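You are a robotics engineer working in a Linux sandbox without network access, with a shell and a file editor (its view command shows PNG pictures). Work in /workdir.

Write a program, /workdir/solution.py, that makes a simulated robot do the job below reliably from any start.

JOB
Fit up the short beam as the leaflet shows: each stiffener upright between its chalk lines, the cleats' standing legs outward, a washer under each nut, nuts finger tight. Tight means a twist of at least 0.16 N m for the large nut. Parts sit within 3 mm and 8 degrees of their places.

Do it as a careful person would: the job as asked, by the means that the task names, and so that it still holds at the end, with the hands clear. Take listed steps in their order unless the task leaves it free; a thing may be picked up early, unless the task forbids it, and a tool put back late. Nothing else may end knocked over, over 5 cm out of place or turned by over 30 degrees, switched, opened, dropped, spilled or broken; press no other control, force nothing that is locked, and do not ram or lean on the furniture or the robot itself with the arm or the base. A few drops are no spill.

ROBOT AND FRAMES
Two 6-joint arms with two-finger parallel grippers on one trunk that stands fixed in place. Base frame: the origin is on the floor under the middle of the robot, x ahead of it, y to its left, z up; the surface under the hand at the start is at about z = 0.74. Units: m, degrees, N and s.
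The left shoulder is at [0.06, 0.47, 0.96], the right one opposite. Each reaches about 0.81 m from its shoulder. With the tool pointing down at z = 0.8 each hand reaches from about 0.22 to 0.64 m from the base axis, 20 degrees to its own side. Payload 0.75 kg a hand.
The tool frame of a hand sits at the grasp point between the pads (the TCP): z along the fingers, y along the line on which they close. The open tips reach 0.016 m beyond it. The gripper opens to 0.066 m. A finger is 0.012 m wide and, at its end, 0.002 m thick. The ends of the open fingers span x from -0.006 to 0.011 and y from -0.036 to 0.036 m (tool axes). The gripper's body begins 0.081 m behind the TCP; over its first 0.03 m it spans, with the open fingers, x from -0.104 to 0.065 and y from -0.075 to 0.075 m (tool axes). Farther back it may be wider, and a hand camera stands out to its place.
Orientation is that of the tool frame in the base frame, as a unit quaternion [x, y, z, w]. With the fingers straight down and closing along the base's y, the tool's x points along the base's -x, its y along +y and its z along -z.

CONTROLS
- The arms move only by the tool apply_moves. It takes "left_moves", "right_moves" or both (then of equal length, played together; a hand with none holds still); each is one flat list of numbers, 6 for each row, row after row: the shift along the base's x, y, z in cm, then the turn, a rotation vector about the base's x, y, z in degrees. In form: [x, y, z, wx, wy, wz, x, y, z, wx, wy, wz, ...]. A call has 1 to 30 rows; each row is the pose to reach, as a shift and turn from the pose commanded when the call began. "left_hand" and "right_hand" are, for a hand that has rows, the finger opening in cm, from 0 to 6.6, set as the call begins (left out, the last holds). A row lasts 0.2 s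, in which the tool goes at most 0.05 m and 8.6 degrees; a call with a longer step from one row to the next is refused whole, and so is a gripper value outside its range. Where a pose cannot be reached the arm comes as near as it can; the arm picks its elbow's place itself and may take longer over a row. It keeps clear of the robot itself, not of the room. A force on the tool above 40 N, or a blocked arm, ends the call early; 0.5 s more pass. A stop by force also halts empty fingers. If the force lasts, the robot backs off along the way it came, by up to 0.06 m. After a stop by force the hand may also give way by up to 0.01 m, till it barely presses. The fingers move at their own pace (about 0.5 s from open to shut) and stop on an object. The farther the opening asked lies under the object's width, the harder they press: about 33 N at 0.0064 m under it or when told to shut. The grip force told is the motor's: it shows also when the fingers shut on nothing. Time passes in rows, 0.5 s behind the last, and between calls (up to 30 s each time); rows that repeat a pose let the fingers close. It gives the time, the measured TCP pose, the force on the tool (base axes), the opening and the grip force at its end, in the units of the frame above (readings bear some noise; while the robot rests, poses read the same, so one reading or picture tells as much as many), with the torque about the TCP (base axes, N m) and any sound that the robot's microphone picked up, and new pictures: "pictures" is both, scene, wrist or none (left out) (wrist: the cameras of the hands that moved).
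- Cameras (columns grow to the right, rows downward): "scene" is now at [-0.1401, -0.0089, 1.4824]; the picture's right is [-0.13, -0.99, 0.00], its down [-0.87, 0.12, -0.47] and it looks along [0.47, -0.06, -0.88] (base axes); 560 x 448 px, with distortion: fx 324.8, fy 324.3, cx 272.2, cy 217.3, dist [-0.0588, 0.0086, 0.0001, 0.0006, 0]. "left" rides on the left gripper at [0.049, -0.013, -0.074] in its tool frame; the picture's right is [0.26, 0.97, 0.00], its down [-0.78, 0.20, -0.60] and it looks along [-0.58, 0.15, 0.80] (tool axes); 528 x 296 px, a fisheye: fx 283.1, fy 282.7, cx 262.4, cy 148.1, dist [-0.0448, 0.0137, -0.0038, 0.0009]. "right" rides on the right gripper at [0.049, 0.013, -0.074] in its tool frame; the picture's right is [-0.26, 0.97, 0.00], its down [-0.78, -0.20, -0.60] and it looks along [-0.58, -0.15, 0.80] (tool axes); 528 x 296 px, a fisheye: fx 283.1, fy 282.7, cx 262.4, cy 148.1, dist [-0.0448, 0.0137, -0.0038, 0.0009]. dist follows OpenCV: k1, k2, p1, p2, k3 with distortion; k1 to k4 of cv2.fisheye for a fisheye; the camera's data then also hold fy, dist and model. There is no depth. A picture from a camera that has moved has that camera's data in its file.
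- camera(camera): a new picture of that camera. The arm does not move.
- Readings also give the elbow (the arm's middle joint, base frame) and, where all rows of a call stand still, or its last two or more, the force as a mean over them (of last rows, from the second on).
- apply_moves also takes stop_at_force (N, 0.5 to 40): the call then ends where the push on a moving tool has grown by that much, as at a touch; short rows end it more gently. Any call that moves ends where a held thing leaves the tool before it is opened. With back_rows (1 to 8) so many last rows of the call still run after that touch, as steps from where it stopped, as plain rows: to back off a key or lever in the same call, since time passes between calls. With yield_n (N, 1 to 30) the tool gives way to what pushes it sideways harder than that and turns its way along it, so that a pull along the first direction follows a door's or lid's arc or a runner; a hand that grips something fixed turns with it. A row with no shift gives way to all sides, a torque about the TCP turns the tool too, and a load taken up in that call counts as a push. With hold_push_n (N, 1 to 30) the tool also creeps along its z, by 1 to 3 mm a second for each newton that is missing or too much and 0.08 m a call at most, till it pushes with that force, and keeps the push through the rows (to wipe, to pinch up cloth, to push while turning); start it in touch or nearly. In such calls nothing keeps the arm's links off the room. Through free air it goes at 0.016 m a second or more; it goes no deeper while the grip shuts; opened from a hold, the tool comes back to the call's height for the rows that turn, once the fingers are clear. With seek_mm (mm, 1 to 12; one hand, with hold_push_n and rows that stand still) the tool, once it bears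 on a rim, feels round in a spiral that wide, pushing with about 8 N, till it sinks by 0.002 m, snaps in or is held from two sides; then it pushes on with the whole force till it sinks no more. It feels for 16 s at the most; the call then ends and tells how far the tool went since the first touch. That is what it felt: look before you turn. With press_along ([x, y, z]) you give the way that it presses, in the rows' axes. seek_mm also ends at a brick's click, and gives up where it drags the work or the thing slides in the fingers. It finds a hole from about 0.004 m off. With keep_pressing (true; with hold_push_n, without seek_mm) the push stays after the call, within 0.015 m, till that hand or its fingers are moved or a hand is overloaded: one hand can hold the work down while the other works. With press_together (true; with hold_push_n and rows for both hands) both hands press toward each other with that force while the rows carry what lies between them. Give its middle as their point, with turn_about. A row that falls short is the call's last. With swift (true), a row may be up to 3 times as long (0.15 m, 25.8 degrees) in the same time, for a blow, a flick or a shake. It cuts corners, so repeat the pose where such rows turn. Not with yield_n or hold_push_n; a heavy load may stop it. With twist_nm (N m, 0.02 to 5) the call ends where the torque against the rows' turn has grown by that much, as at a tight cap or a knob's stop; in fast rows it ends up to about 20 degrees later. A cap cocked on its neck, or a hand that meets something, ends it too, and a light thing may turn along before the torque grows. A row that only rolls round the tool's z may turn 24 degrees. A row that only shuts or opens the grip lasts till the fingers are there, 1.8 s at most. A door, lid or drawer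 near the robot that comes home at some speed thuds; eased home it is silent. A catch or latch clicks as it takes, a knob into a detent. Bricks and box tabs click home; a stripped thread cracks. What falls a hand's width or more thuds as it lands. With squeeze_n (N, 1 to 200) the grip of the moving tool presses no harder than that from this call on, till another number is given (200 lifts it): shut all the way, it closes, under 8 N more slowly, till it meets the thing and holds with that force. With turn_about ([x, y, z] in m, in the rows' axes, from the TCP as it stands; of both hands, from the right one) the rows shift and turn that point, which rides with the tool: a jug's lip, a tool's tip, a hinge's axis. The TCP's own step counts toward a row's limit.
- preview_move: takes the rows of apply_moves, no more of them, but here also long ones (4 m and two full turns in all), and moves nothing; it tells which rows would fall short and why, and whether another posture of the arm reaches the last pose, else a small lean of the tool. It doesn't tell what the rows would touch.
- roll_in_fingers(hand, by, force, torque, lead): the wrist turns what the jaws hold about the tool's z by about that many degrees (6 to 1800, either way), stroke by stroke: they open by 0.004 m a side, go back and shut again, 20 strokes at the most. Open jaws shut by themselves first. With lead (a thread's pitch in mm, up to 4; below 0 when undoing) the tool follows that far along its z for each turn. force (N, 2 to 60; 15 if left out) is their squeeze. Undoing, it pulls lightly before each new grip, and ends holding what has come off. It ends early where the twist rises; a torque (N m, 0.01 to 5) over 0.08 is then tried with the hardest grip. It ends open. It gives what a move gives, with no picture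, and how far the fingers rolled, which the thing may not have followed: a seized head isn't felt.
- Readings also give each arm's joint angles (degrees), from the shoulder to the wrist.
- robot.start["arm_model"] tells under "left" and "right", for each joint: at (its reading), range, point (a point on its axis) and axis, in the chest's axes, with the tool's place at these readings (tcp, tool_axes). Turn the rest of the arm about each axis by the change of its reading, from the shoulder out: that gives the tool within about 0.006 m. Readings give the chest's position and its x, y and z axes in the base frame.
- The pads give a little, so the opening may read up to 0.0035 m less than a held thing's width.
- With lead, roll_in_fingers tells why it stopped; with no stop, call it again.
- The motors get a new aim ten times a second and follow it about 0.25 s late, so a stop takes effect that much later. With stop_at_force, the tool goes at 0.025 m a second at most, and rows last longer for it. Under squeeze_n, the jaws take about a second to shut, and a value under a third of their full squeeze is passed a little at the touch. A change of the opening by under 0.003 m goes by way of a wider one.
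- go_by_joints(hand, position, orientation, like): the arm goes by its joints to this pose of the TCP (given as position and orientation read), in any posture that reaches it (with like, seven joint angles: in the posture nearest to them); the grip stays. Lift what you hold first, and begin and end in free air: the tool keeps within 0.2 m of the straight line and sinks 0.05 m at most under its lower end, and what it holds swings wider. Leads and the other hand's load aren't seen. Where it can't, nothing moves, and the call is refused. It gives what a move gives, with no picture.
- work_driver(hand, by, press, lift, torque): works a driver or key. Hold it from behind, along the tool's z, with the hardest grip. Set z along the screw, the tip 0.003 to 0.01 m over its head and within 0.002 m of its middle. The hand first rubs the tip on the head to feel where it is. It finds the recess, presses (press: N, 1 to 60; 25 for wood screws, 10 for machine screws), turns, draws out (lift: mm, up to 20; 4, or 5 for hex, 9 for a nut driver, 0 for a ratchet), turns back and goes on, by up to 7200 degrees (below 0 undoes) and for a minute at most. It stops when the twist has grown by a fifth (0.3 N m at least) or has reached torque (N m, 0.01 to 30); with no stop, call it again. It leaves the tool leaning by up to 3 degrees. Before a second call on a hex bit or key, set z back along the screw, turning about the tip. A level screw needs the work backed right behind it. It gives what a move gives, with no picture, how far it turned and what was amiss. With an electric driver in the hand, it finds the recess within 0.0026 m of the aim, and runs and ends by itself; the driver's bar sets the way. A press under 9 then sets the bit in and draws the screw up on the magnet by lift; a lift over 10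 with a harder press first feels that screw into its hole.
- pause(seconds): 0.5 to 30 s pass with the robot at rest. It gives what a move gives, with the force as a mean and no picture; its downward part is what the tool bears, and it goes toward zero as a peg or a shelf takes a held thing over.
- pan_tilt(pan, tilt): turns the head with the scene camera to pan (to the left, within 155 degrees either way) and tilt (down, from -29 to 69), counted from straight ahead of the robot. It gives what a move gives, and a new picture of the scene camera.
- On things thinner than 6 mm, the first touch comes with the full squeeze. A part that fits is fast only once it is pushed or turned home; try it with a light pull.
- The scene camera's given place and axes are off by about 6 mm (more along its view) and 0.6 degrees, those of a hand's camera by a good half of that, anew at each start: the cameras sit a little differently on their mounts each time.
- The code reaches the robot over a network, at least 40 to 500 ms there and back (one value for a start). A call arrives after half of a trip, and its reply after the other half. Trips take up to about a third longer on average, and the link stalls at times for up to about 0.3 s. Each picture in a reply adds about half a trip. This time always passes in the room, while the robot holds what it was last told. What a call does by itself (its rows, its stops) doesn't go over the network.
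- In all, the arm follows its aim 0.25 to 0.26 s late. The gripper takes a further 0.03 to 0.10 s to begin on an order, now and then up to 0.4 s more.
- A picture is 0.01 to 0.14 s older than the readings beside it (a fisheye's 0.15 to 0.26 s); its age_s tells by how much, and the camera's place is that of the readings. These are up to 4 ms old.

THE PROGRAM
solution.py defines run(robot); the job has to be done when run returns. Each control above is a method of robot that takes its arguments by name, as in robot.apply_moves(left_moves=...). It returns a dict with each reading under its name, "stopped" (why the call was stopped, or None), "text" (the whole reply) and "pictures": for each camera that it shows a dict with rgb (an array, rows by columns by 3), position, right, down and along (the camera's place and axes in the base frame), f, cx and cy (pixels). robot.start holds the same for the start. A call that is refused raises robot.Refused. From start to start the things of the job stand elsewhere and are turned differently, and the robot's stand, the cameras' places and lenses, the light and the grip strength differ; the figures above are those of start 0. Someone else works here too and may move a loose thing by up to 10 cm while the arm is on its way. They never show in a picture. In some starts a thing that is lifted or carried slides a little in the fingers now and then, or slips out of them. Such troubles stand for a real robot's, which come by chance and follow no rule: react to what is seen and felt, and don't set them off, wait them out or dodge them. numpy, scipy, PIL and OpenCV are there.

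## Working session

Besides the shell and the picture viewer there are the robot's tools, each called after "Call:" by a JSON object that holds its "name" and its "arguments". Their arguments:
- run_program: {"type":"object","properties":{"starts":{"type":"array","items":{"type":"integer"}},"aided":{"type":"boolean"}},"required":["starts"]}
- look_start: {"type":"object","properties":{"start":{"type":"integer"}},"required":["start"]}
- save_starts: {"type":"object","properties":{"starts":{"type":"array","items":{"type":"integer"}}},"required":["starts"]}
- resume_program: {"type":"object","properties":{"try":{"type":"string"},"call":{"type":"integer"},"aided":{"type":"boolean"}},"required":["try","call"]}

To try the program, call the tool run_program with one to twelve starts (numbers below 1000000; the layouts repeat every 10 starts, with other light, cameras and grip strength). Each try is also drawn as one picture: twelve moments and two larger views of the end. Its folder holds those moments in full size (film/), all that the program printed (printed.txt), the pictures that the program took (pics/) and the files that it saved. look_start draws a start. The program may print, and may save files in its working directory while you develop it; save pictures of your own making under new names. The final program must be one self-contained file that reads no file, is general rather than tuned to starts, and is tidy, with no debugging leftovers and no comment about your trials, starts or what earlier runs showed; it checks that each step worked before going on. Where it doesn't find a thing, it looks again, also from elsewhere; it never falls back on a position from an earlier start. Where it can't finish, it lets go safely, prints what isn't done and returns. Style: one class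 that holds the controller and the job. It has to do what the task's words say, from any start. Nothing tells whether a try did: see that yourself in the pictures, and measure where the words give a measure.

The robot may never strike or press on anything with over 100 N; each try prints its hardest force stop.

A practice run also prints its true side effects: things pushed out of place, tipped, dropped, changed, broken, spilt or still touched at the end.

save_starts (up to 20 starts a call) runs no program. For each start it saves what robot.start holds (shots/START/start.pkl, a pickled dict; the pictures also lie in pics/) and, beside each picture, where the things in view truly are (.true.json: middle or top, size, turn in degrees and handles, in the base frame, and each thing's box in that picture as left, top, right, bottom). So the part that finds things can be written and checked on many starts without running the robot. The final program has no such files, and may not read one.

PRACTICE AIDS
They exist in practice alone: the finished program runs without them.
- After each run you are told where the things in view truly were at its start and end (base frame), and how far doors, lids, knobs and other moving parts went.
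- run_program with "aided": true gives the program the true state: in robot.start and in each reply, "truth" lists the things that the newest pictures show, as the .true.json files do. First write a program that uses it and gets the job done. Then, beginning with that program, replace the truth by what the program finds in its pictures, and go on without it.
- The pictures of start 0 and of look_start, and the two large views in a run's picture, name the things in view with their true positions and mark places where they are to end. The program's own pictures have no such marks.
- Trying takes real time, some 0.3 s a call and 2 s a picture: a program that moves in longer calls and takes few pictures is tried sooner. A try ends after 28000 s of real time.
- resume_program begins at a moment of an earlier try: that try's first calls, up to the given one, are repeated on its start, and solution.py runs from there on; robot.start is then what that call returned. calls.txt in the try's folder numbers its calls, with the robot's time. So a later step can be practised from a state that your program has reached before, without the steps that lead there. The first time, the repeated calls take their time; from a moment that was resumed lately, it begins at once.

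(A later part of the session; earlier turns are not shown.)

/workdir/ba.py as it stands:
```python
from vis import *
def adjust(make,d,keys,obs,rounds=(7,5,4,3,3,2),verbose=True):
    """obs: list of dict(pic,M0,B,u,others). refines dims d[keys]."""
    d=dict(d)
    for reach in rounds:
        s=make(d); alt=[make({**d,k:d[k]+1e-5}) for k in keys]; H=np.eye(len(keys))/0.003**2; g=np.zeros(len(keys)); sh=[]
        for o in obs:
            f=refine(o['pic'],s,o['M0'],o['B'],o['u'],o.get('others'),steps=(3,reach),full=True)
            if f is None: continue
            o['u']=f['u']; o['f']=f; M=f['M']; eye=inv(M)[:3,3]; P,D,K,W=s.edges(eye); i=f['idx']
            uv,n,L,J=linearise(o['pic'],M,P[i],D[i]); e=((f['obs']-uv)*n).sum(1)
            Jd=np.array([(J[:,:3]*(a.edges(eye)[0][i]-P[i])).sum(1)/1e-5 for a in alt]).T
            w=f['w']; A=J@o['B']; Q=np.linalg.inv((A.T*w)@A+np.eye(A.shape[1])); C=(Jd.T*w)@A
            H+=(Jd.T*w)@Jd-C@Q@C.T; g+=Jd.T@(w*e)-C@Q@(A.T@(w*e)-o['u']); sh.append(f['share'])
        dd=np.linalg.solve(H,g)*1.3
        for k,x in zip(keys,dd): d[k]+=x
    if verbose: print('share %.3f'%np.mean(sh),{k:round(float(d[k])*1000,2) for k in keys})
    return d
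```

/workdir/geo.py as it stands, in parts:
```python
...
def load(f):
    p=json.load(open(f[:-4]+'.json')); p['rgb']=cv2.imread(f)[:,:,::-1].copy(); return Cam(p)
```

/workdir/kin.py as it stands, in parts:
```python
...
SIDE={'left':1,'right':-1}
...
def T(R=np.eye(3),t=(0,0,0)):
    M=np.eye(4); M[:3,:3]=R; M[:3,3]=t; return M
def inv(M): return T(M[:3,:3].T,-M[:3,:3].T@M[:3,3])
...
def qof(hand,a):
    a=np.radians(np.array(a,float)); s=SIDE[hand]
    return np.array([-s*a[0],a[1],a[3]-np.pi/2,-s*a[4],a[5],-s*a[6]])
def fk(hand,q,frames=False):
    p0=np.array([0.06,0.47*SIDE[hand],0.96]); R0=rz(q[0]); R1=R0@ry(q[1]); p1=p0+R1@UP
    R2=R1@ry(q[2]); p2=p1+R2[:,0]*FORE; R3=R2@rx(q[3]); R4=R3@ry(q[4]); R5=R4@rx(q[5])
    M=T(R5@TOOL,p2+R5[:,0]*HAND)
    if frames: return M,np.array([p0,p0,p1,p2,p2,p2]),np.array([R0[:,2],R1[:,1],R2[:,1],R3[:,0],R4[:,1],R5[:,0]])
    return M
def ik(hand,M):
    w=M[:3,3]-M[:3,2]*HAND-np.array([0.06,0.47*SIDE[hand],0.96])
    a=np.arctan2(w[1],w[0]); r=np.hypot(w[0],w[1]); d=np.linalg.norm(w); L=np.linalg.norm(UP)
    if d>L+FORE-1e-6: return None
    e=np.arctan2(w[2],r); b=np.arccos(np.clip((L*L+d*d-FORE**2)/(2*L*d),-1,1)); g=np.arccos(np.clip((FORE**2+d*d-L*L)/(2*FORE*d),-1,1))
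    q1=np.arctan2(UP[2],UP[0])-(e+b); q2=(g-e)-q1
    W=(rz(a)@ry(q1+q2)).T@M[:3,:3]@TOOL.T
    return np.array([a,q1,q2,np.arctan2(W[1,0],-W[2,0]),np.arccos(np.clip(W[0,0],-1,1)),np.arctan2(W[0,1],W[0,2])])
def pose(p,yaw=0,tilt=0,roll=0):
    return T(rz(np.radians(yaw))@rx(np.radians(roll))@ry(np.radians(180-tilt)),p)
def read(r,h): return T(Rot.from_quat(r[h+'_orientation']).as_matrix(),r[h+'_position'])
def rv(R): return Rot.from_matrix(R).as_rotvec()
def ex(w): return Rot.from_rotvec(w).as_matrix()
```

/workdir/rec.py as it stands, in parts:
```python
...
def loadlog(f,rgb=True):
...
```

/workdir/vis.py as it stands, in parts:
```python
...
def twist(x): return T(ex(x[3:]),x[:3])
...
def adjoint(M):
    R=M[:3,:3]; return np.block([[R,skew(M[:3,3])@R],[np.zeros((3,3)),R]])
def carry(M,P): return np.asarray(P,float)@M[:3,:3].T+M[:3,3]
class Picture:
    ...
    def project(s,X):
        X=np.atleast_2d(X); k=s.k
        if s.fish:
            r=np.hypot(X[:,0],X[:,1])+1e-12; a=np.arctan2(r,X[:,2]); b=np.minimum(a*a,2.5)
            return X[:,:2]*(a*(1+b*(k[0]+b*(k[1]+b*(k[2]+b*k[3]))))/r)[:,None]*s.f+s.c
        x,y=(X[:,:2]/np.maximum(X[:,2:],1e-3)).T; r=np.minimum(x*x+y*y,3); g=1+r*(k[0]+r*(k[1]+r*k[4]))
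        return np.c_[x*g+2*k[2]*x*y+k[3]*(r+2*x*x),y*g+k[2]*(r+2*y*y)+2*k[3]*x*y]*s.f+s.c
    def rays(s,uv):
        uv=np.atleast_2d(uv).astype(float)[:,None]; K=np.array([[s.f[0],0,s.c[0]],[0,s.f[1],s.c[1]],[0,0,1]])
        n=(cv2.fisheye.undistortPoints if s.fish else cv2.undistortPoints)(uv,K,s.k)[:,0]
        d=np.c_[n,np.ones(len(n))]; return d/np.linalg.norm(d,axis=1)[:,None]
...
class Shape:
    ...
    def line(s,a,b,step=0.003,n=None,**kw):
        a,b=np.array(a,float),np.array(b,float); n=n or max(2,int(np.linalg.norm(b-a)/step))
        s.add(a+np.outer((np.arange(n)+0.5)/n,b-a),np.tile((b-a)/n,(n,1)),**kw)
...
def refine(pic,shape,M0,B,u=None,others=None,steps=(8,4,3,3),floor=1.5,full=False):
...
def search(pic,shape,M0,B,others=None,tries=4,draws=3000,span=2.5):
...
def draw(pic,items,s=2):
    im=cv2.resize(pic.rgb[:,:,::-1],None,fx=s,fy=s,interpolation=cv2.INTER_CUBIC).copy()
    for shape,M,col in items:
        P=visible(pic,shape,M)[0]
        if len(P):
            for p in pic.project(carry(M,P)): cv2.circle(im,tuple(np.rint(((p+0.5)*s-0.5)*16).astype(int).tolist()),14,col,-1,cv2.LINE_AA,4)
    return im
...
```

View /workdir/v/a.png

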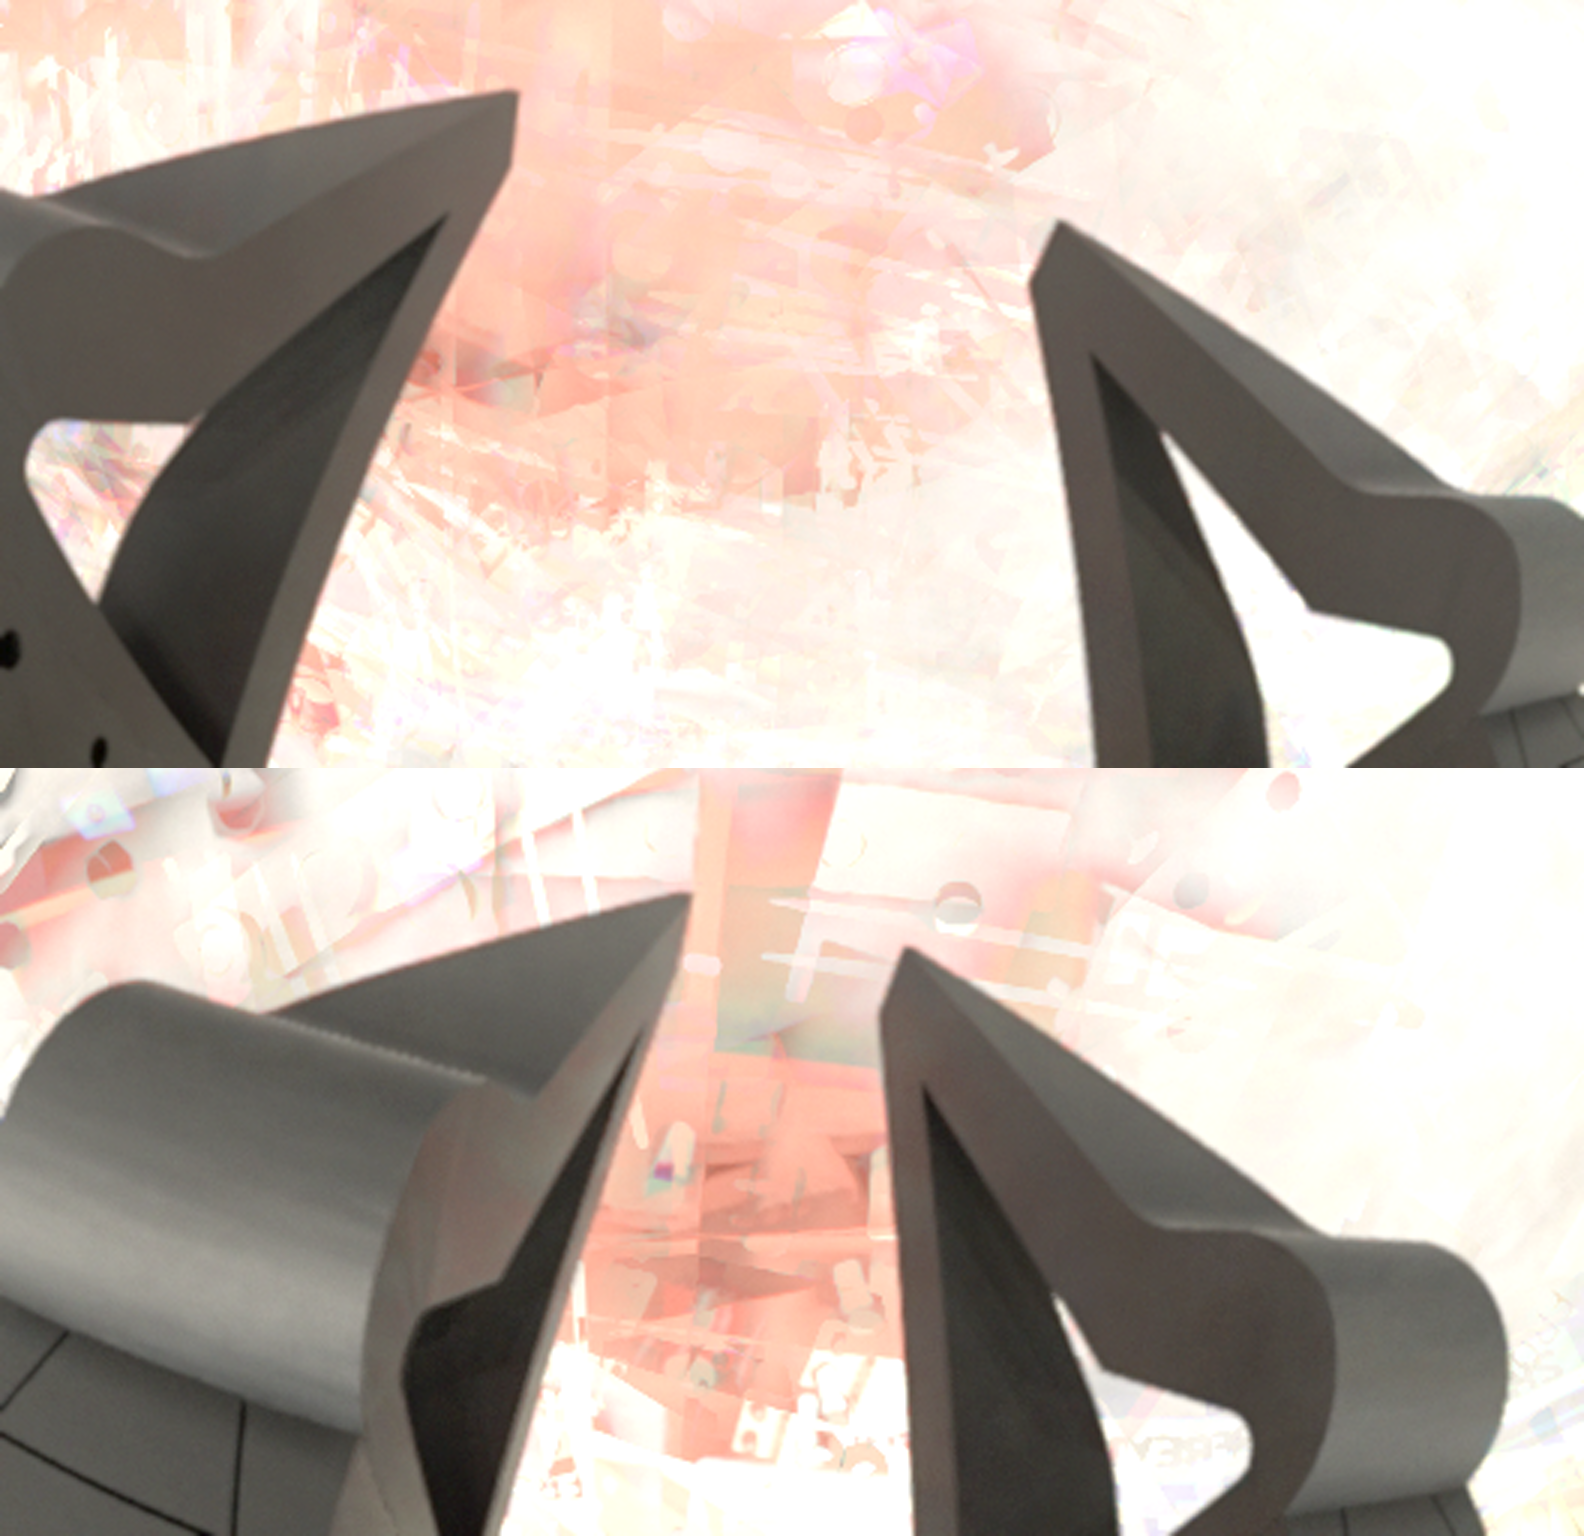

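```bash
cd /workdir; cat > fin1.py <<'E'
from vis import *; import pickle
from scipy.optimize import least_squares
np.set_printoptions(precision=1,suppress=True,linewidth=200)
d=pickle.load(open('shots/0/start.pkl','rb')); pic=Picture(d['pictures']['left']); mount=inv(read(d,'left'))@pic.pose@twist(np.r_[0.0006,0.0004,0.0018,np.radians([.15,.17,.08])])
pts={'tip+':[(517,92),(1060,221),(692,892),(908,947)],'tip-':[(511,163),(1030,287),(670,965),(880,1015)],'apex':[(447,212),(1092,351),(645,1018),(923,1083)],'wk':[None,(1310,610),(497,1283),(1103,1370)],'kink':[(215,257),(1350,488),(535,1095),(1150,1223)]}
cfg=[(-1,.066,0),(1,.066,0),(-1,.025,768),(1,.025,768)]
def uv(p,o): return np.array([(p[0]+.5)/3-.5,(p[1]-o+.5)/3-.5+40])
for k,v in pts.items():
    def res(x): return np.r_[np.concatenate([pic.project(carry(inv(mount),[[x[0],s*(w/2+x[1])+x[3],x[2]]]))[0]-uv(p,o) for p,(s,w,o) in zip(v,cfg) if p]),x[3]*100]
    s=least_squares(res,[0,0,0,0]); print(k,s.x*1000,s.fun)
def onface(p,c,dy=0):
    s,w,o=cfg[c]; r=mount[:3,:3]@pic.rays(uv(p,o))[0]; t=mount[:3,3]; return (t+r*(s*(w/2+dy)-t[1])/r[1])*1000
for p in [(1098,768),(1065,520),(1470,500),(1520,590),(1470,715),(1450,660),(1350,765),(1145,768)]: print(p,onface(p,1))
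for p in [(268,768),(400,390),(90,225),(25,470),(60,420),(220,765),(8,650),(99,750)]: print(p,onface(p,0))
for p in [(1455,487),(1250,345)]: print([onface(p,1,dy) for dy in (.01,.015,.02)])
for p in [(45,198),(280,138)]: print([onface(p,0,dy) for dy in (.01,.015,.02)])
for p in [(1430,1243),(1508,1370)]: print([onface(p,3,dy) for dy in (.02,.025,.03)])
E
python3 fin1.py
```

```text
tip+ [10.4  0.4 15.7  0.5] [ 0.2 -0.1  0.3 -0.3 -0.4  0.8 -0.1 -0.4  0. ]
tip- [-0.1  0.7 17.   0.5] [-0.8  0.9 -0.4 -1.5  0.5  0.7  0.7 -0.2  0. ]
apex [ 4.2  1.9 -2.6  0.4] [ 0.1 -0.1  0.1  0.1 -0.2  0.7  0.1 -0.7  0. ]
wk [ 11.9   6.2 -43.5   0.5] [-0.   0.8  0.2 -0.9 -0.   0.4  0.1]
kink [ 20.4   6.3 -37.8   0.9] [-0.1  0.6  0.2 -1.1 -0.3  1.3  0.2 -1.3  0.1]
(1098, 768) [-11.2  33.  -44.9]
(1065, 520) [ -6.7  33.  -18.2]
(1470, 500) [ 31.2  33.  -50.6]
(1520, 590) [ 31.1  33.  -57.3]
(1470, 715) [ 24.8  33.  -61.1]
(1450, 660) [ 25.1  33.  -57.4]
(1350, 765) [ 15.4  33.  -58.7]
(1145, 768) [ -4.8  33.  -48.1]
(268, 768) [ -7.9 -33.  -56. ]
(400, 390) [ -3.6 -33.  -20.5]
(90, 225) [ 32.9 -33.  -52.8]
(25, 470) [ 27.4 -33.  -60. ]
(60, 420) [ 27.4 -33.  -57.3]
(220, 765) [  0.3 -33.  -59.3]
(8, 650) [ 23.  -33.  -65.1]
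(99, 750) [ 14.  -33.  -64.9]
[array([ 26.8,  43. , -43.9]), array([ 24.7,  48. , -41.3]), array([ 22.7,  53. , -38.7])]
[array([ 17.4,  43. , -15.6]), array([ 14.5,  48. , -10.4]), array([11.6, 53. , -5.1])]
[array([ 28.8, -43. , -46.5]), array([ 25.6, -48. , -42.4]), array([ 22.4, -53. , -38.2])]
[array([ 19.7, -43. , -21.2]), array([ 15., -48., -13.]), array([ 10.3, -53. ,  -4.8])]
[array([ 30. ,  32.5, -47.5]), array([ 27.9,  37.5, -44.6]), array([ 25.7,  42.5, -41.7])]
[array([ 30.3,  32.5, -57.5]), array([ 28.2,  37.5, -55.8]), array([ 26.1,  42.5, -54. ])]
```

```bash
cd /workdir; cat >> vis.py <<'E'
FING=dict(ax=.0104,ay=.0004,az=.016,bx=-.0001,by=.0005,bz=.0165,cx=-.0085,cy=.006,px=.0042,py=.0019,pz=-.0026,kx=.0119,ky=.0062,kz=-.0435,wx=-.002,wy=.006,ox=.0104,oy=.0015,mx=.015,my=.012,nx=.0205,ny=.019)
def finger_shape(width,d=FING):
    s=Shape()
    for a in (-1,1):
        def p(x,y,z): return [x,a*(width/2+y),z]
        A,B=p(d['ax'],d['ay'],d['az']),p(d['bx'],d['by'],d['bz']); apex=p(d['px'],d['py'],d['pz'])
        s.line(A,B,n=8,w=2,tag='tip'); s.line(B,p(d['cx'],d['cy'],-0.04),n=24,tag='far')
        s.line(apex,p(d['kx'],d['ky'],-0.042),n=16,tag='win'); s.line(apex,p(d['wx'],d['wy'],-0.04),n=16,w=0.5,tag='win2')
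        s.line(p(d['ox'],d['oy'],0.0155),p(d['mx'],d['my'],-0.01),n=14,tag='back'); s.line(p(d['mx'],d['my'],-0.01),p(d['nx'],d['ny'],-0.032),n=12,tag='back2')
    return s
E
cat > fin2.py <<'E'
from ba import *; import pickle
from rec import loadlog
np.set_printoptions(precision=1,suppress=True,linewidth=200)
obs=[]
S=np.diag([0.002]*3+[0.0035]*3)
for i in range(20):
    d=pickle.load(open(f'shots/{i}/start.pkl','rb'))
    for h in SIDE:
        pic=Picture(d['pictures'][h]); M0=inv(pic.pose)@read(d,h); B=adjoint(inv(M0))@S
        f=search(pic,finger_shape(0.066),M0,B,span=3.5); obs.append(dict(pic=pic,M0=M0,B=B,u=f['u']))
d=dict(FING)
for i in range(3): d=adjust(lambda d:finger_shape(0.066,d),d,[k for k in d if k!='kz'],obs,rounds=(5,4,3,3))
U=np.array([o['u'] for o in obs]); print(U.mean(0),U.std(0))
s=finger_shape(0.066,d); L=loadlog('runs/004_start0/log.pkl'); ims=[]
for h in SIDE:
  for n,k,r in L[3:]:
    if r and h in r['pictures'] and n=='apply_moves' and (r['time_s']<26 or 180<r['time_s']<205):
        w=r[h+'_grip_width']; pic=Picture(r['pictures'][h]); M0=inv(pic.pose)@read(r,h); B=adjoint(inv(M0))@S; s=finger_shape(w,d)
        f=search(pic,s,M0,B,span=3.5); print(h,w,'%.2f'%f['share'],(inv(f['M'])[:3,3]-inv(M0)[:3,3])*1000); ims.append(draw(pic,[(s,f['M'],(0,255,0))],1.5))
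cv2.imwrite('v/a.png',np.vstack([np.hstack(ims[1:5:2]),np.hstack(ims[4:6])]))
E
python3 fin2.py
```

```text
share 0.236 {'ax': 10.52, 'ay': -1.41, 'az': 13.34, 'bx': -3.56, 'by': -1.55, 'bz': 12.83, 'cx': -11.56, 'cy': 3.73, 'px': 1.15, 'py': -0.06, 'pz': -6.97, 'kx': 9.03, 'ky': 1.76, 'wx': -6.32, 'wy': 3.08, 'ox': 5.96, 'oy': -3.21, 'mx': 11.19, 'my': 7.98, 'nx': 15.61, 'ny': 16.94}
share 0.288 {'ax': 10.55, 'ay': -1.66, 'az': 12.9, 'bx': -3.99, 'by': -1.54, 'bz': 13.0, 'cx': -13.36, 'cy': 2.57, 'px': -0.71, 'py': 1.14, 'pz': -10.77, 'kx': 10.2, 'ky': -2.51, 'wx': -8.72, 'wy': 3.0, 'ox': 3.71, 'oy': -2.47, 'mx': 11.33, 'my': 3.2, 'nx': 14.37, 'ny': 14.32}
share 0.528 {'ax': 10.53, 'ay': -1.77, 'az': 12.57, 'bx': 0.26, 'by': -1.72, 'bz': 12.65, 'cx': -16.23, 'cy': 2.77, 'px': 0.52, 'py': 0.94, 'pz': -14.47, 'kx': 12.79, 'ky': -4.53, 'wx': -8.79, 'wy': 3.5, 'ox': 4.25, 'oy': -1.95, 'mx': 14.3, 'my': -0.12, 'nx': 15.44, 'ny': 11.67}
[-0.2 -0.1 -0.1  0.3 -0.2 -0.2] [1.1 0.9 1.4 0.3 0.3 0.6]
left 0.066 0.67 [-3.1  1.5  2.7]
left 0.066 0.63 [-1.7  3.   3. ]
left 0.066 0.64 [-2.4  3.1  2.9]
left 0.0448 0.66 [-4.4  1.2  5.1]
left 0.0252 0.43 [0.5 3.5 1.3]
left 0.0078 0.39 [-2.  -1.9  0.5]
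left 0.0657 0.64 [-2.9  0.7  3.5]
right 0.045 0.70 [-5.  -0.1  2.2]
right 0.0249 0.43 [-0.2 -1.5  1.5]
right 0.0081 0.33 [0.1 1.3 0.9]
right 0.0661 0.71 [-3.4  1.2 -0.2]
right 0.0661 0.69 [-3.7  0.5 -0.1]
right 0.045 0.69 [-5.1  0.4  2.3]
right 0.0251 0.47 [-0.  -0.3 -1.2]
right 0.008 0.42 [-3.4  2.8 -1.8]
right 0.0658 0.64 [-3.9  0.6  0.2]
```

View /workdir/v/a.png

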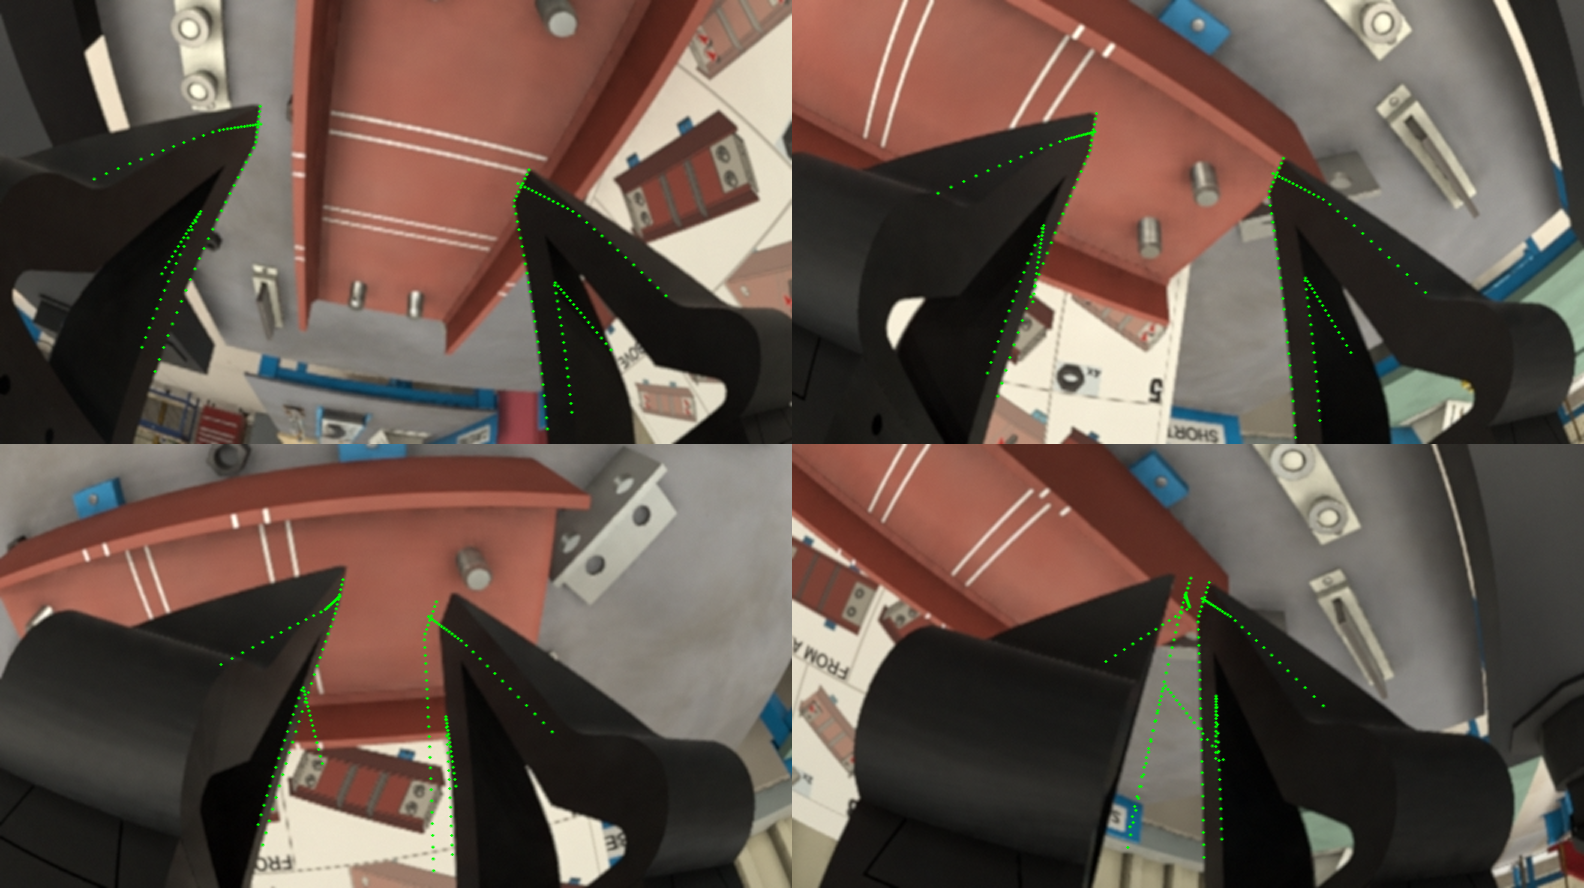

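```bash
cd /workdir; cat >> fin1.py <<'E'
print('lines')
lines={'back':[[(45,198),(280,138),(500,92)],[(1455,487),(1250,345),(1075,228)],[(275,1013),(470,950),(680,893)],[(1320,1230),(1110,1085),(920,955)]],
 'far':[[(268,768),(400,390),(500,185)],[(1098,768),(1065,520),(1035,310)],[(500,1536),(590,1230),(665,980)],[(915,1536),(900,1280),(882,1030)]]}
for k,v in lines.items():
    zs=np.array([.016,-.012,-.04]); 
    def res(x):
        R=[]
        for ps,(s,w,o) in zip(v,cfg):
            z=np.linspace(.02,-.06,400); P=np.c_[np.polyval(np.polyfit(zs,x[:3],2),z),s*(w/2+np.polyval(np.polyfit(zs,x[3:],2),z))+.0005,z]; q=pic.project(carry(inv(mount),P))
            for p in ps:
                e=uv(p,o)-q; i=min(np.argmin((e*e).sum(1)),398); t=q[i+1]-q[i]; R.append((t[0]*e[i,1]-t[1]*e[i,0])/np.linalg.norm(t))
        return np.array(R)
    s=least_squares(res,[.01,.015,.025,.001,.008,.016] if k=='back' else [0,-.004,-.008,0,.003,.006],x_scale=.001); print(k,s.x*1000,s.fun)
E
python3 fin1.py | tail -2
```

```text
back [ 9.8 14.7 22.1  2.2 15.4 23.9] [-1.  -0.   0.4 -0.2 -0.4 -0.2  0.1  0.1  0.1 -0.7  0.4  0.7]
far [ -1.1 -10.  -19.4   1.    3.    5.5] [-1.   0.6 -0.3 -0.5  1.1 -0.6  0.4 -0.7  0.4 -0.8 -0.1  0.4]
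```

```bash
cd /workdir; python3 - <<'E'
s=open('vis.py').read(); s=s[:s.index('FING=dict')]
s+='''FING=dict(ax=.0104,ay=.0004,az=.0157,bx=-.0001,by=.0007,bz=.0168,f0x=-.0011,f0y=.001,f1x=-.010,f1y=.003,f2x=-.0194,f2y=.0055,b0x=.0098,b0y=.0022,b1x=.0147,b1y=.0154,b2x=.0221,b2y=.0239,px=.0042,py=.0019,kx=.0119,ky=.0062)
def finger_shape(width,d=FING):
    s=Shape(); zs=[.016,-.012,-.04]
    for a in (-1,1):
        def p(x,y,z): return [x,a*(width/2+y),z]
        s.line(p(d['ax'],d['ay'],d['az']),p(d['bx'],d['by'],d['bz']),n=8,w=2,tag='tip')
        for k,lo in (('f',-.04),('b',-.028)):
            z=np.linspace(.014,lo,6); x,y=[np.polyval(np.polyfit(zs,[d[f'{k}{i}{c}'] for i in range(3)],2),z) for c in 'xy']
            for i in range(5): s.line(p(x[i],y[i],z[i]),p(x[i+1],y[i+1],z[i+1]),n=5,tag=k)
        s.line(p(d['px'],d['py'],-.0026),p(d['kx'],d['ky'],-.0435),n=16,tag='win')
    return s
'''
open('vis.py','w').write(s)
s=open('ba.py').read().replace('*1.3','').replace('make(d); alt=[make({**d,k:d[k]+1e-5}) for k in keys]; H','None; H').replace("            f=refine(o","            mk=o.get('make',make); s=mk(d); alt=[mk({**d,k:d[k]+1e-5}) for k in keys]\n            f=refine(o").replace("verbose=True","verbose=True,prior=0.003").replace("/0.003**2; g=np.zeros(len(keys))","/prior**2; g=np.array([d0[k]-d[k] for k in keys])/prior**2").replace("    d=dict(d)\n","    d0=d; d=dict(d)\n")
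open('ba.py','w').write(s)
E
cat > fin2.py <<'E'
from ba import *; import pickle
from rec import loadlog
np.set_printoptions(precision=1,suppress=True,linewidth=200)
obs=[]
S=np.diag([0.002]*3+[0.0035]*3)
def add(r,h,w,tag):
    pic=Picture(r['pictures'][h]); M0=inv(pic.pose)@read(r,h); B=adjoint(inv(M0))@S
    f=search(pic,finger_shape(w),M0,B,span=3.5); obs.append(dict(pic=pic,M0=M0,B=B,u=f['u'],w=w,tag=tag,make=lambda d,w=w:finger_shape(w,d)))
for i in range(20):
    d=pickle.load(open(f'shots/{i}/start.pkl','rb'))
    for h in SIDE: add(d,h,0.066,None)
for run in ('004_start0','004_start8'):
  L=loadlog(f'runs/{run}/log.pkl')
  for h in SIDE:
    for n,k,r in L[3:]:
      if r and h in r['pictures'] and n=='apply_moves' and (14<r['time_s']<40 or 180<r['time_s']<205): add(r,h,k.get(h+'_hand',6.6)/100,run[-1]+h)
d=adjust(None,FING,list(FING),obs,rounds=(4,3,3,3,2),prior=0.0007)
U=np.array([o['u'] for o in obs[:40]]); print(U.mean(0),U.std(0))
for o in obs[40:]: print(o['tag'],o['w'],'%.2f'%o['f']['share'],(inv(o['f']['M'])[:3,3]-inv(o['M0'])[:3,3])*1000,np.degrees(o['u'][3:]*.0035)*10,end='\n' if o['w']!=0.066 else ' | ')
ims=[draw(o['pic'],[(finger_shape(o['w'],d),o['f']['M'],(0,255,0))],1.5) for o in obs[40:]]
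cv2.imwrite('v/a.png',np.vstack([np.hstack(ims[0:2]),np.hstack(ims[2:4])]))
E
python3 fin2.py
```

```text
share 0.946 {'ax': 10.4, 'ay': 0.02, 'az': 16.18, 'bx': -0.08, 'by': -0.1, 'bz': 15.99, 'f0x': -0.18, 'f0y': -0.08, 'f1x': -10.27, 'f1y': 2.73, 'f2x': -20.37, 'f2y': 5.53, 'b0x': 9.58, 'b0y': 2.05, 'b1x': 15.12, 'b1y': 14.44, 'b2x': 21.01, 'b2y': 25.73, 'px': 3.7, 'py': 1.85, 'kx': 11.5, 'ky': 6.13}
[-0.3  0.4  0.2  0.  -0.4 -0.3] [1.2 1.  1.7 0.7 0.7 0.9]
0left 0.066 0.99 [-1.3  2.1  1.7] [-1.  -2.6 -1.9] | 0left 0.045 1.00 [-1.6  0.1  1.5] [-0.5 -1.5 -1. ]
0left 0.025 0.99 [-2.   1.2  2.1] [-1.4 -2.  -2.1]
0left 0.008 0.95 [-1.  -0.4  2.1] [-1.  -1.2 -1.8]
0left 0.066 0.99 [-1.3 -0.2  1.9] [ 0.  -1.8 -2.2] | 0left 0.066 0.97 [-0.1  2.2  1.9] [-1.5 -2.6 -1.7] | 0left 0.045 0.98 [-1.2  1.9  2. ] [-1.8 -3.4 -2. ]
0left 0.025 0.98 [-0.1  2.3  1.7] [-1.7 -2.2 -2.3]
0left 0.008 0.95 [-1.1  0.3  1.1] [-1.9 -0.4 -1.9]
0right 0.045 1.00 [-2.4  1.3 -1.1] [1.6 0.9 2.4]
0right 0.025 0.99 [-1.8  1.2 -1.1] [1.6 1.9 1.9]
0right 0.008 0.73 [-2.7  2.1 -1.1] [-0.2 -0.7  1.8]
0right 0.066 0.98 [-2.1  2.  -1.3] [1.3 0.8 1.9] | 0right 0.066 0.98 [-2.3  1.4 -1.2] [1.  1.2 1.2] | 0right 0.045 1.00 [-2.5  1.7 -1.2] [0.9 0.4 1.1]
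0right 0.025 1.00 [-2.2  2.  -0.8] [1.4 1.2 1.5]
0right 0.008 0.73 [-2.3  1.6 -1.2] [ 0.3 -0.5  1.5]
0right 0.066 1.00 [-2.2  1.6 -1.3] [2.1 1.4 2.4] | 8left 0.045 0.98 [-0.8 -0.3  0. ] [ 0.2 -0.1 -0.5]
8left 0.025 0.96 [-0.1 -0.8  0.1] [-0.1 -0.  -0.6]
8left 0.008 0.84 [ 0.2 -0.6 -0.5] [ 0.1 -0.9 -0.2]
8left 0.066 0.98 [-0.7 -0.3 -0.4] [ 1.3 -0.2 -0.9] | 8left 0.066 0.97 [ 0.5 -1.1 -0.6] [ 0.9 -0.5  0.2] | 8left 0.045 0.99 [ 0.3 -0.8 -1.2] [ 0.1 -0.5  0.1]
8left 0.025 0.92 [ 0.4 -0.7 -1. ] [ 1.1 -0.1 -0.7]
8left 0.008 0.71 [ 1.3 -1.2 -2.8] [ 0.1 -0.  -0.6]
8left 0.066 0.98 [-0.1 -0.7 -0.3] [ 0.8 -0.  -1. ] | 
```

View /workdir/v/a.png

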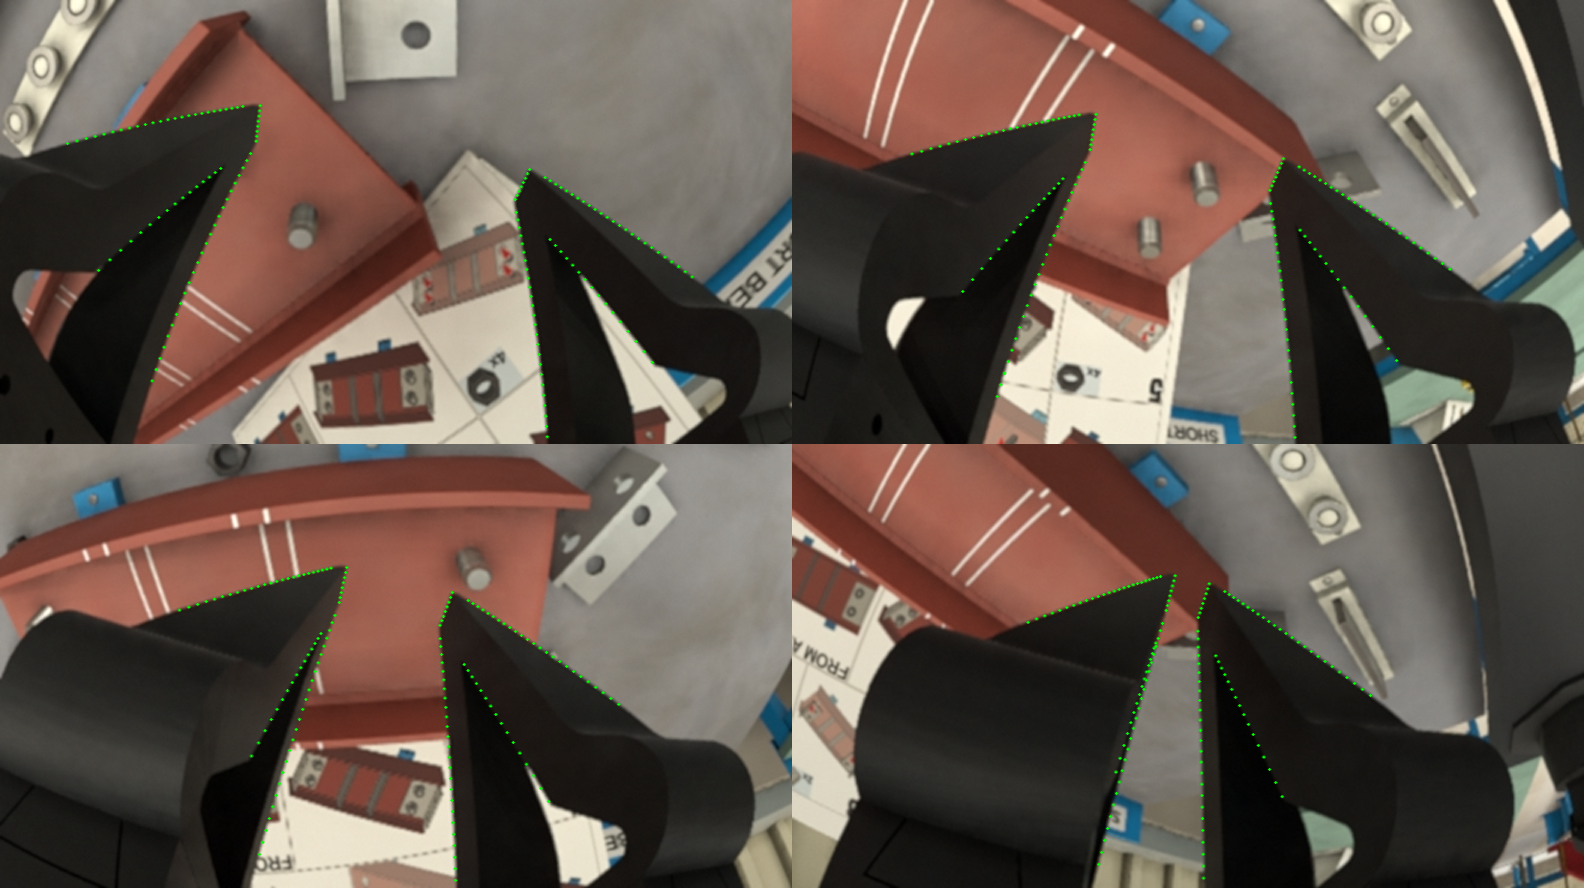

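```bash
cd /workdir; cat > fr1.py <<'E'
from kin import *; from rec import loadlog
np.set_printoptions(precision=3,suppress=True,linewidth=200)
def torque(h,q):
    M,p,a=fk(h,q,1); w=p[3]
    pts=[(1,(p[1]+p[2])/2,0.8),(2,p[2]+(w-p[2])*0.45,0.35),(3,p[2]+(w-p[2])*0.9,0.4),(5,M[:3,3]-M[:3,2]*0.125,0.6)]
    return np.array([sum(a[j]@np.cross(c-p[j],[0,0,-9.81*m]) for k,c,m in pts if k>=j) for j in range(6)])
mounts={h:[] for h in SIDE}
for run in ('004_start0','004_start8'):
  L=loadlog(f'runs/{run}/log.pkl',rgb=False)
  for h in SIDE:
    D=[];prev=None
    for i,(n,kw,r) in enumerate(L):
        if n!='note' or kw['h']!=h: continue
        r=L[i-1][2]; M=kw['cmd']
        if h in r['pictures']:
            p=r['pictures'][h]; mounts[h].append(inv(read(r,h))@T(np.array([p['right'],p['down'],p['along']]).T,p['position']))
        if prev is not None and kw['tag'] in('cal',''):
            qs=[ik(h,T(ex(rv(M[:3,:3]@prev[:3,:3].T)*s)@prev[:3,:3],prev[:3,3]+(M[:3,3]-prev[:3,3])*s)) for s in (.7,.9,1)]
            D.append((np.degrees(qof(h,r[h+'_joint angles'])-qs[2]),np.degrees(qs[2]-qs[0]),np.degrees(qs[2]-qs[1]),torque(h,qs[2])))
        prev=M
    if not D: continue
    e,d,d2,t=map(np.array,zip(*D)); print(run,h)
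    for j in range(6):
        for sg in (1,-1):
            m=(d[:,j]*sg>(3 if j==1 else 1.5))&(d2[:,j]*sg>0.3)
            if m.sum()<3: continue
            A=np.c_[np.ones(m.sum()),t[m,j]]; c=np.linalg.lstsq(A if j in(1,2,4) else A[:,:1],e[m,j],rcond=None)[0]
            print('  j',j,sg,m.sum(),'mean %.2f tau %.2f..%.2f'%(e[m,j].mean(),t[m,j].min(),t[m,j].max()),c,'sd %.2f'%(e[m,j]-A[:,:len(c)]@c).std(),end=' |')
        print()
np.set_printoptions(precision=5)
for h in SIDE:
    M=np.mean(mounts[h],0); print(M[:3,3],Rot.from_matrix(M[:3,:3]).as_rotvec())
E
python3 fr1.py
```

```text
004_start0 left
  j 0 1 13 mean -0.17 tau 0.00..0.00 [-0.169] sd 0.09 |  j 0 -1 15 mean 0.14 tau 0.00..0.00 [0.14] sd 0.07 |
  j 1 1 14 mean 0.27 tau 4.99..7.98 [-0.82  0.16] sd 0.12 |  j 1 -1 10 mean 2.32 tau 1.50..7.20 [0.61  0.322] sd 0.12 |
  j 2 1 14 mean -0.10 tau 2.80..3.32 [ 0.733 -0.268] sd 0.17 |  j 2 -1 20 mean 0.86 tau 3.07..3.37 [-1.824  0.833] sd 0.26 |
  j 3 1 12 mean -0.12 tau -0.15..-0.00 [-0.117] sd 0.16 |  j 3 -1 11 mean 0.20 tau -0.06..0.09 [0.204] sd 0.17 |
  j 4 1 20 mean -0.21 tau -0.08..0.10 [-0.213 -1.057] sd 0.21 |  j 4 -1 9 mean 0.28 tau -0.06..0.13 [0.274 0.067] sd 0.20 |
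  j 5 1 18 mean -0.19 tau -0.00..0.00 [-0.193] sd 0.16 |  j 5 -1 17 mean 0.26 tau -0.00..0.00 [0.26] sd 0.22 |
004_start0 right
  j 0 1 15 mean -0.17 tau 0.00..0.00 [-0.166] sd 0.08 |  j 0 -1 11 mean 0.23 tau 0.00..0.00 [0.227] sd 0.10 |
  j 1 1 15 mean 0.13 tau 3.98..6.74 [-0.567  0.127] sd 0.12 |  j 1 -1 6 mean 1.84 tau 1.50..4.87 [0.598 0.311] sd 0.07 |
  j 2 1 10 mean -0.10 tau 2.76..3.25 [-0.876  0.257] sd 0.09 |  j 2 -1 21 mean 0.86 tau 2.61..3.31 [0.59  0.089] sd 0.17 |
  j 3 1 10 mean -0.25 tau -0.21..0.01 [-0.253] sd 0.20 |  j 3 -1 15 mean 0.22 tau -0.02..0.16 [0.223] sd 0.12 |
  j 4 1 17 mean -0.18 tau -0.09..0.05 [-0.176  0.049] sd 0.16 |  j 4 -1 8 mean 0.22 tau 0.00..0.10 [ 0.245 -0.6  ] sd 0.12 |
  j 5 1 16 mean -0.30 tau -0.00..0.00 [-0.298] sd 0.17 |  j 5 -1 16 mean 0.16 tau -0.00..0.00 [0.16] sd 0.17 |
004_start8 left
  j 0 1 14 mean -0.14 tau 0.00..0.00 [-0.14] sd 0.15 |  j 0 -1 14 mean 0.16 tau 0.00..0.00 [0.162] sd 0.13 |
  j 1 1 12 mean 0.33 tau 4.45..8.03 [-0.163  0.068] sd 0.24 |  j 1 -1 4 mean 2.72 tau 6.09..6.55 [ 6.313 -0.566] sd 0.03 |
  j 2 1 10 mean -0.09 tau 3.02..3.23 [-1.545  0.465] sd 0.22 |  j 2 -1 20 mean 0.78 tau 3.02..3.38 [0.708 0.022] sd 0.39 |
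  j 3 1 10 mean -0.18 tau -0.14..0.01 [-0.181] sd 0.15 |  j 3 -1 12 mean 0.22 tau -0.04..0.11 [0.223] sd 0.10 |
  j 4 1 19 mean -0.21 tau -0.09..0.13 [-0.225  0.635] sd 0.25 |  j 4 -1 10 mean 0.25 tau 0.00..0.18 [0.114 2.232] sd 0.18 |
  j 5 1 13 mean -0.13 tau -0.00..0.00 [-0.133] sd 0.14 |  j 5 -1 16 mean 0.31 tau -0.00..0.00 [0.307] sd 0.18 |
[ 0.04888 -0.01334 -0.07379] [-0.54311 -0.4185   1.26417]
[ 0.04885  0.01319 -0.07381] [-0.44648 -0.58197  1.7599 ]
```

```bash
cd /workdir; python3 - <<'E'
import cv2,numpy as np,json
ims=[]
for s in (19,9,11,12,13,14,15,16,7,8):
    t=json.load(open(f'shots/{s}/pics/000_scene.true.json'))['things']; b=np.array([x['box'] for x in t if x['name']=='end cleat']); 
    im=cv2.imread(f'shots/{s}/pics/000_scene.png'); cx=int(b[:,[0,2]].mean()); cy=int(b[:,[1,3]].mean())+20
    if s in (19,9,16,8): ims.append(cv2.resize(im[cy-60:cy+60,cx-20:cx+140],None,fx=4,fy=4,interpolation=cv2.INTER_CUBIC))
cv2.imwrite('v/a.png',np.vstack([np.hstack(ims[:2]),np.hstack(ims[2:])]))
E
```

```text
(no output)
```

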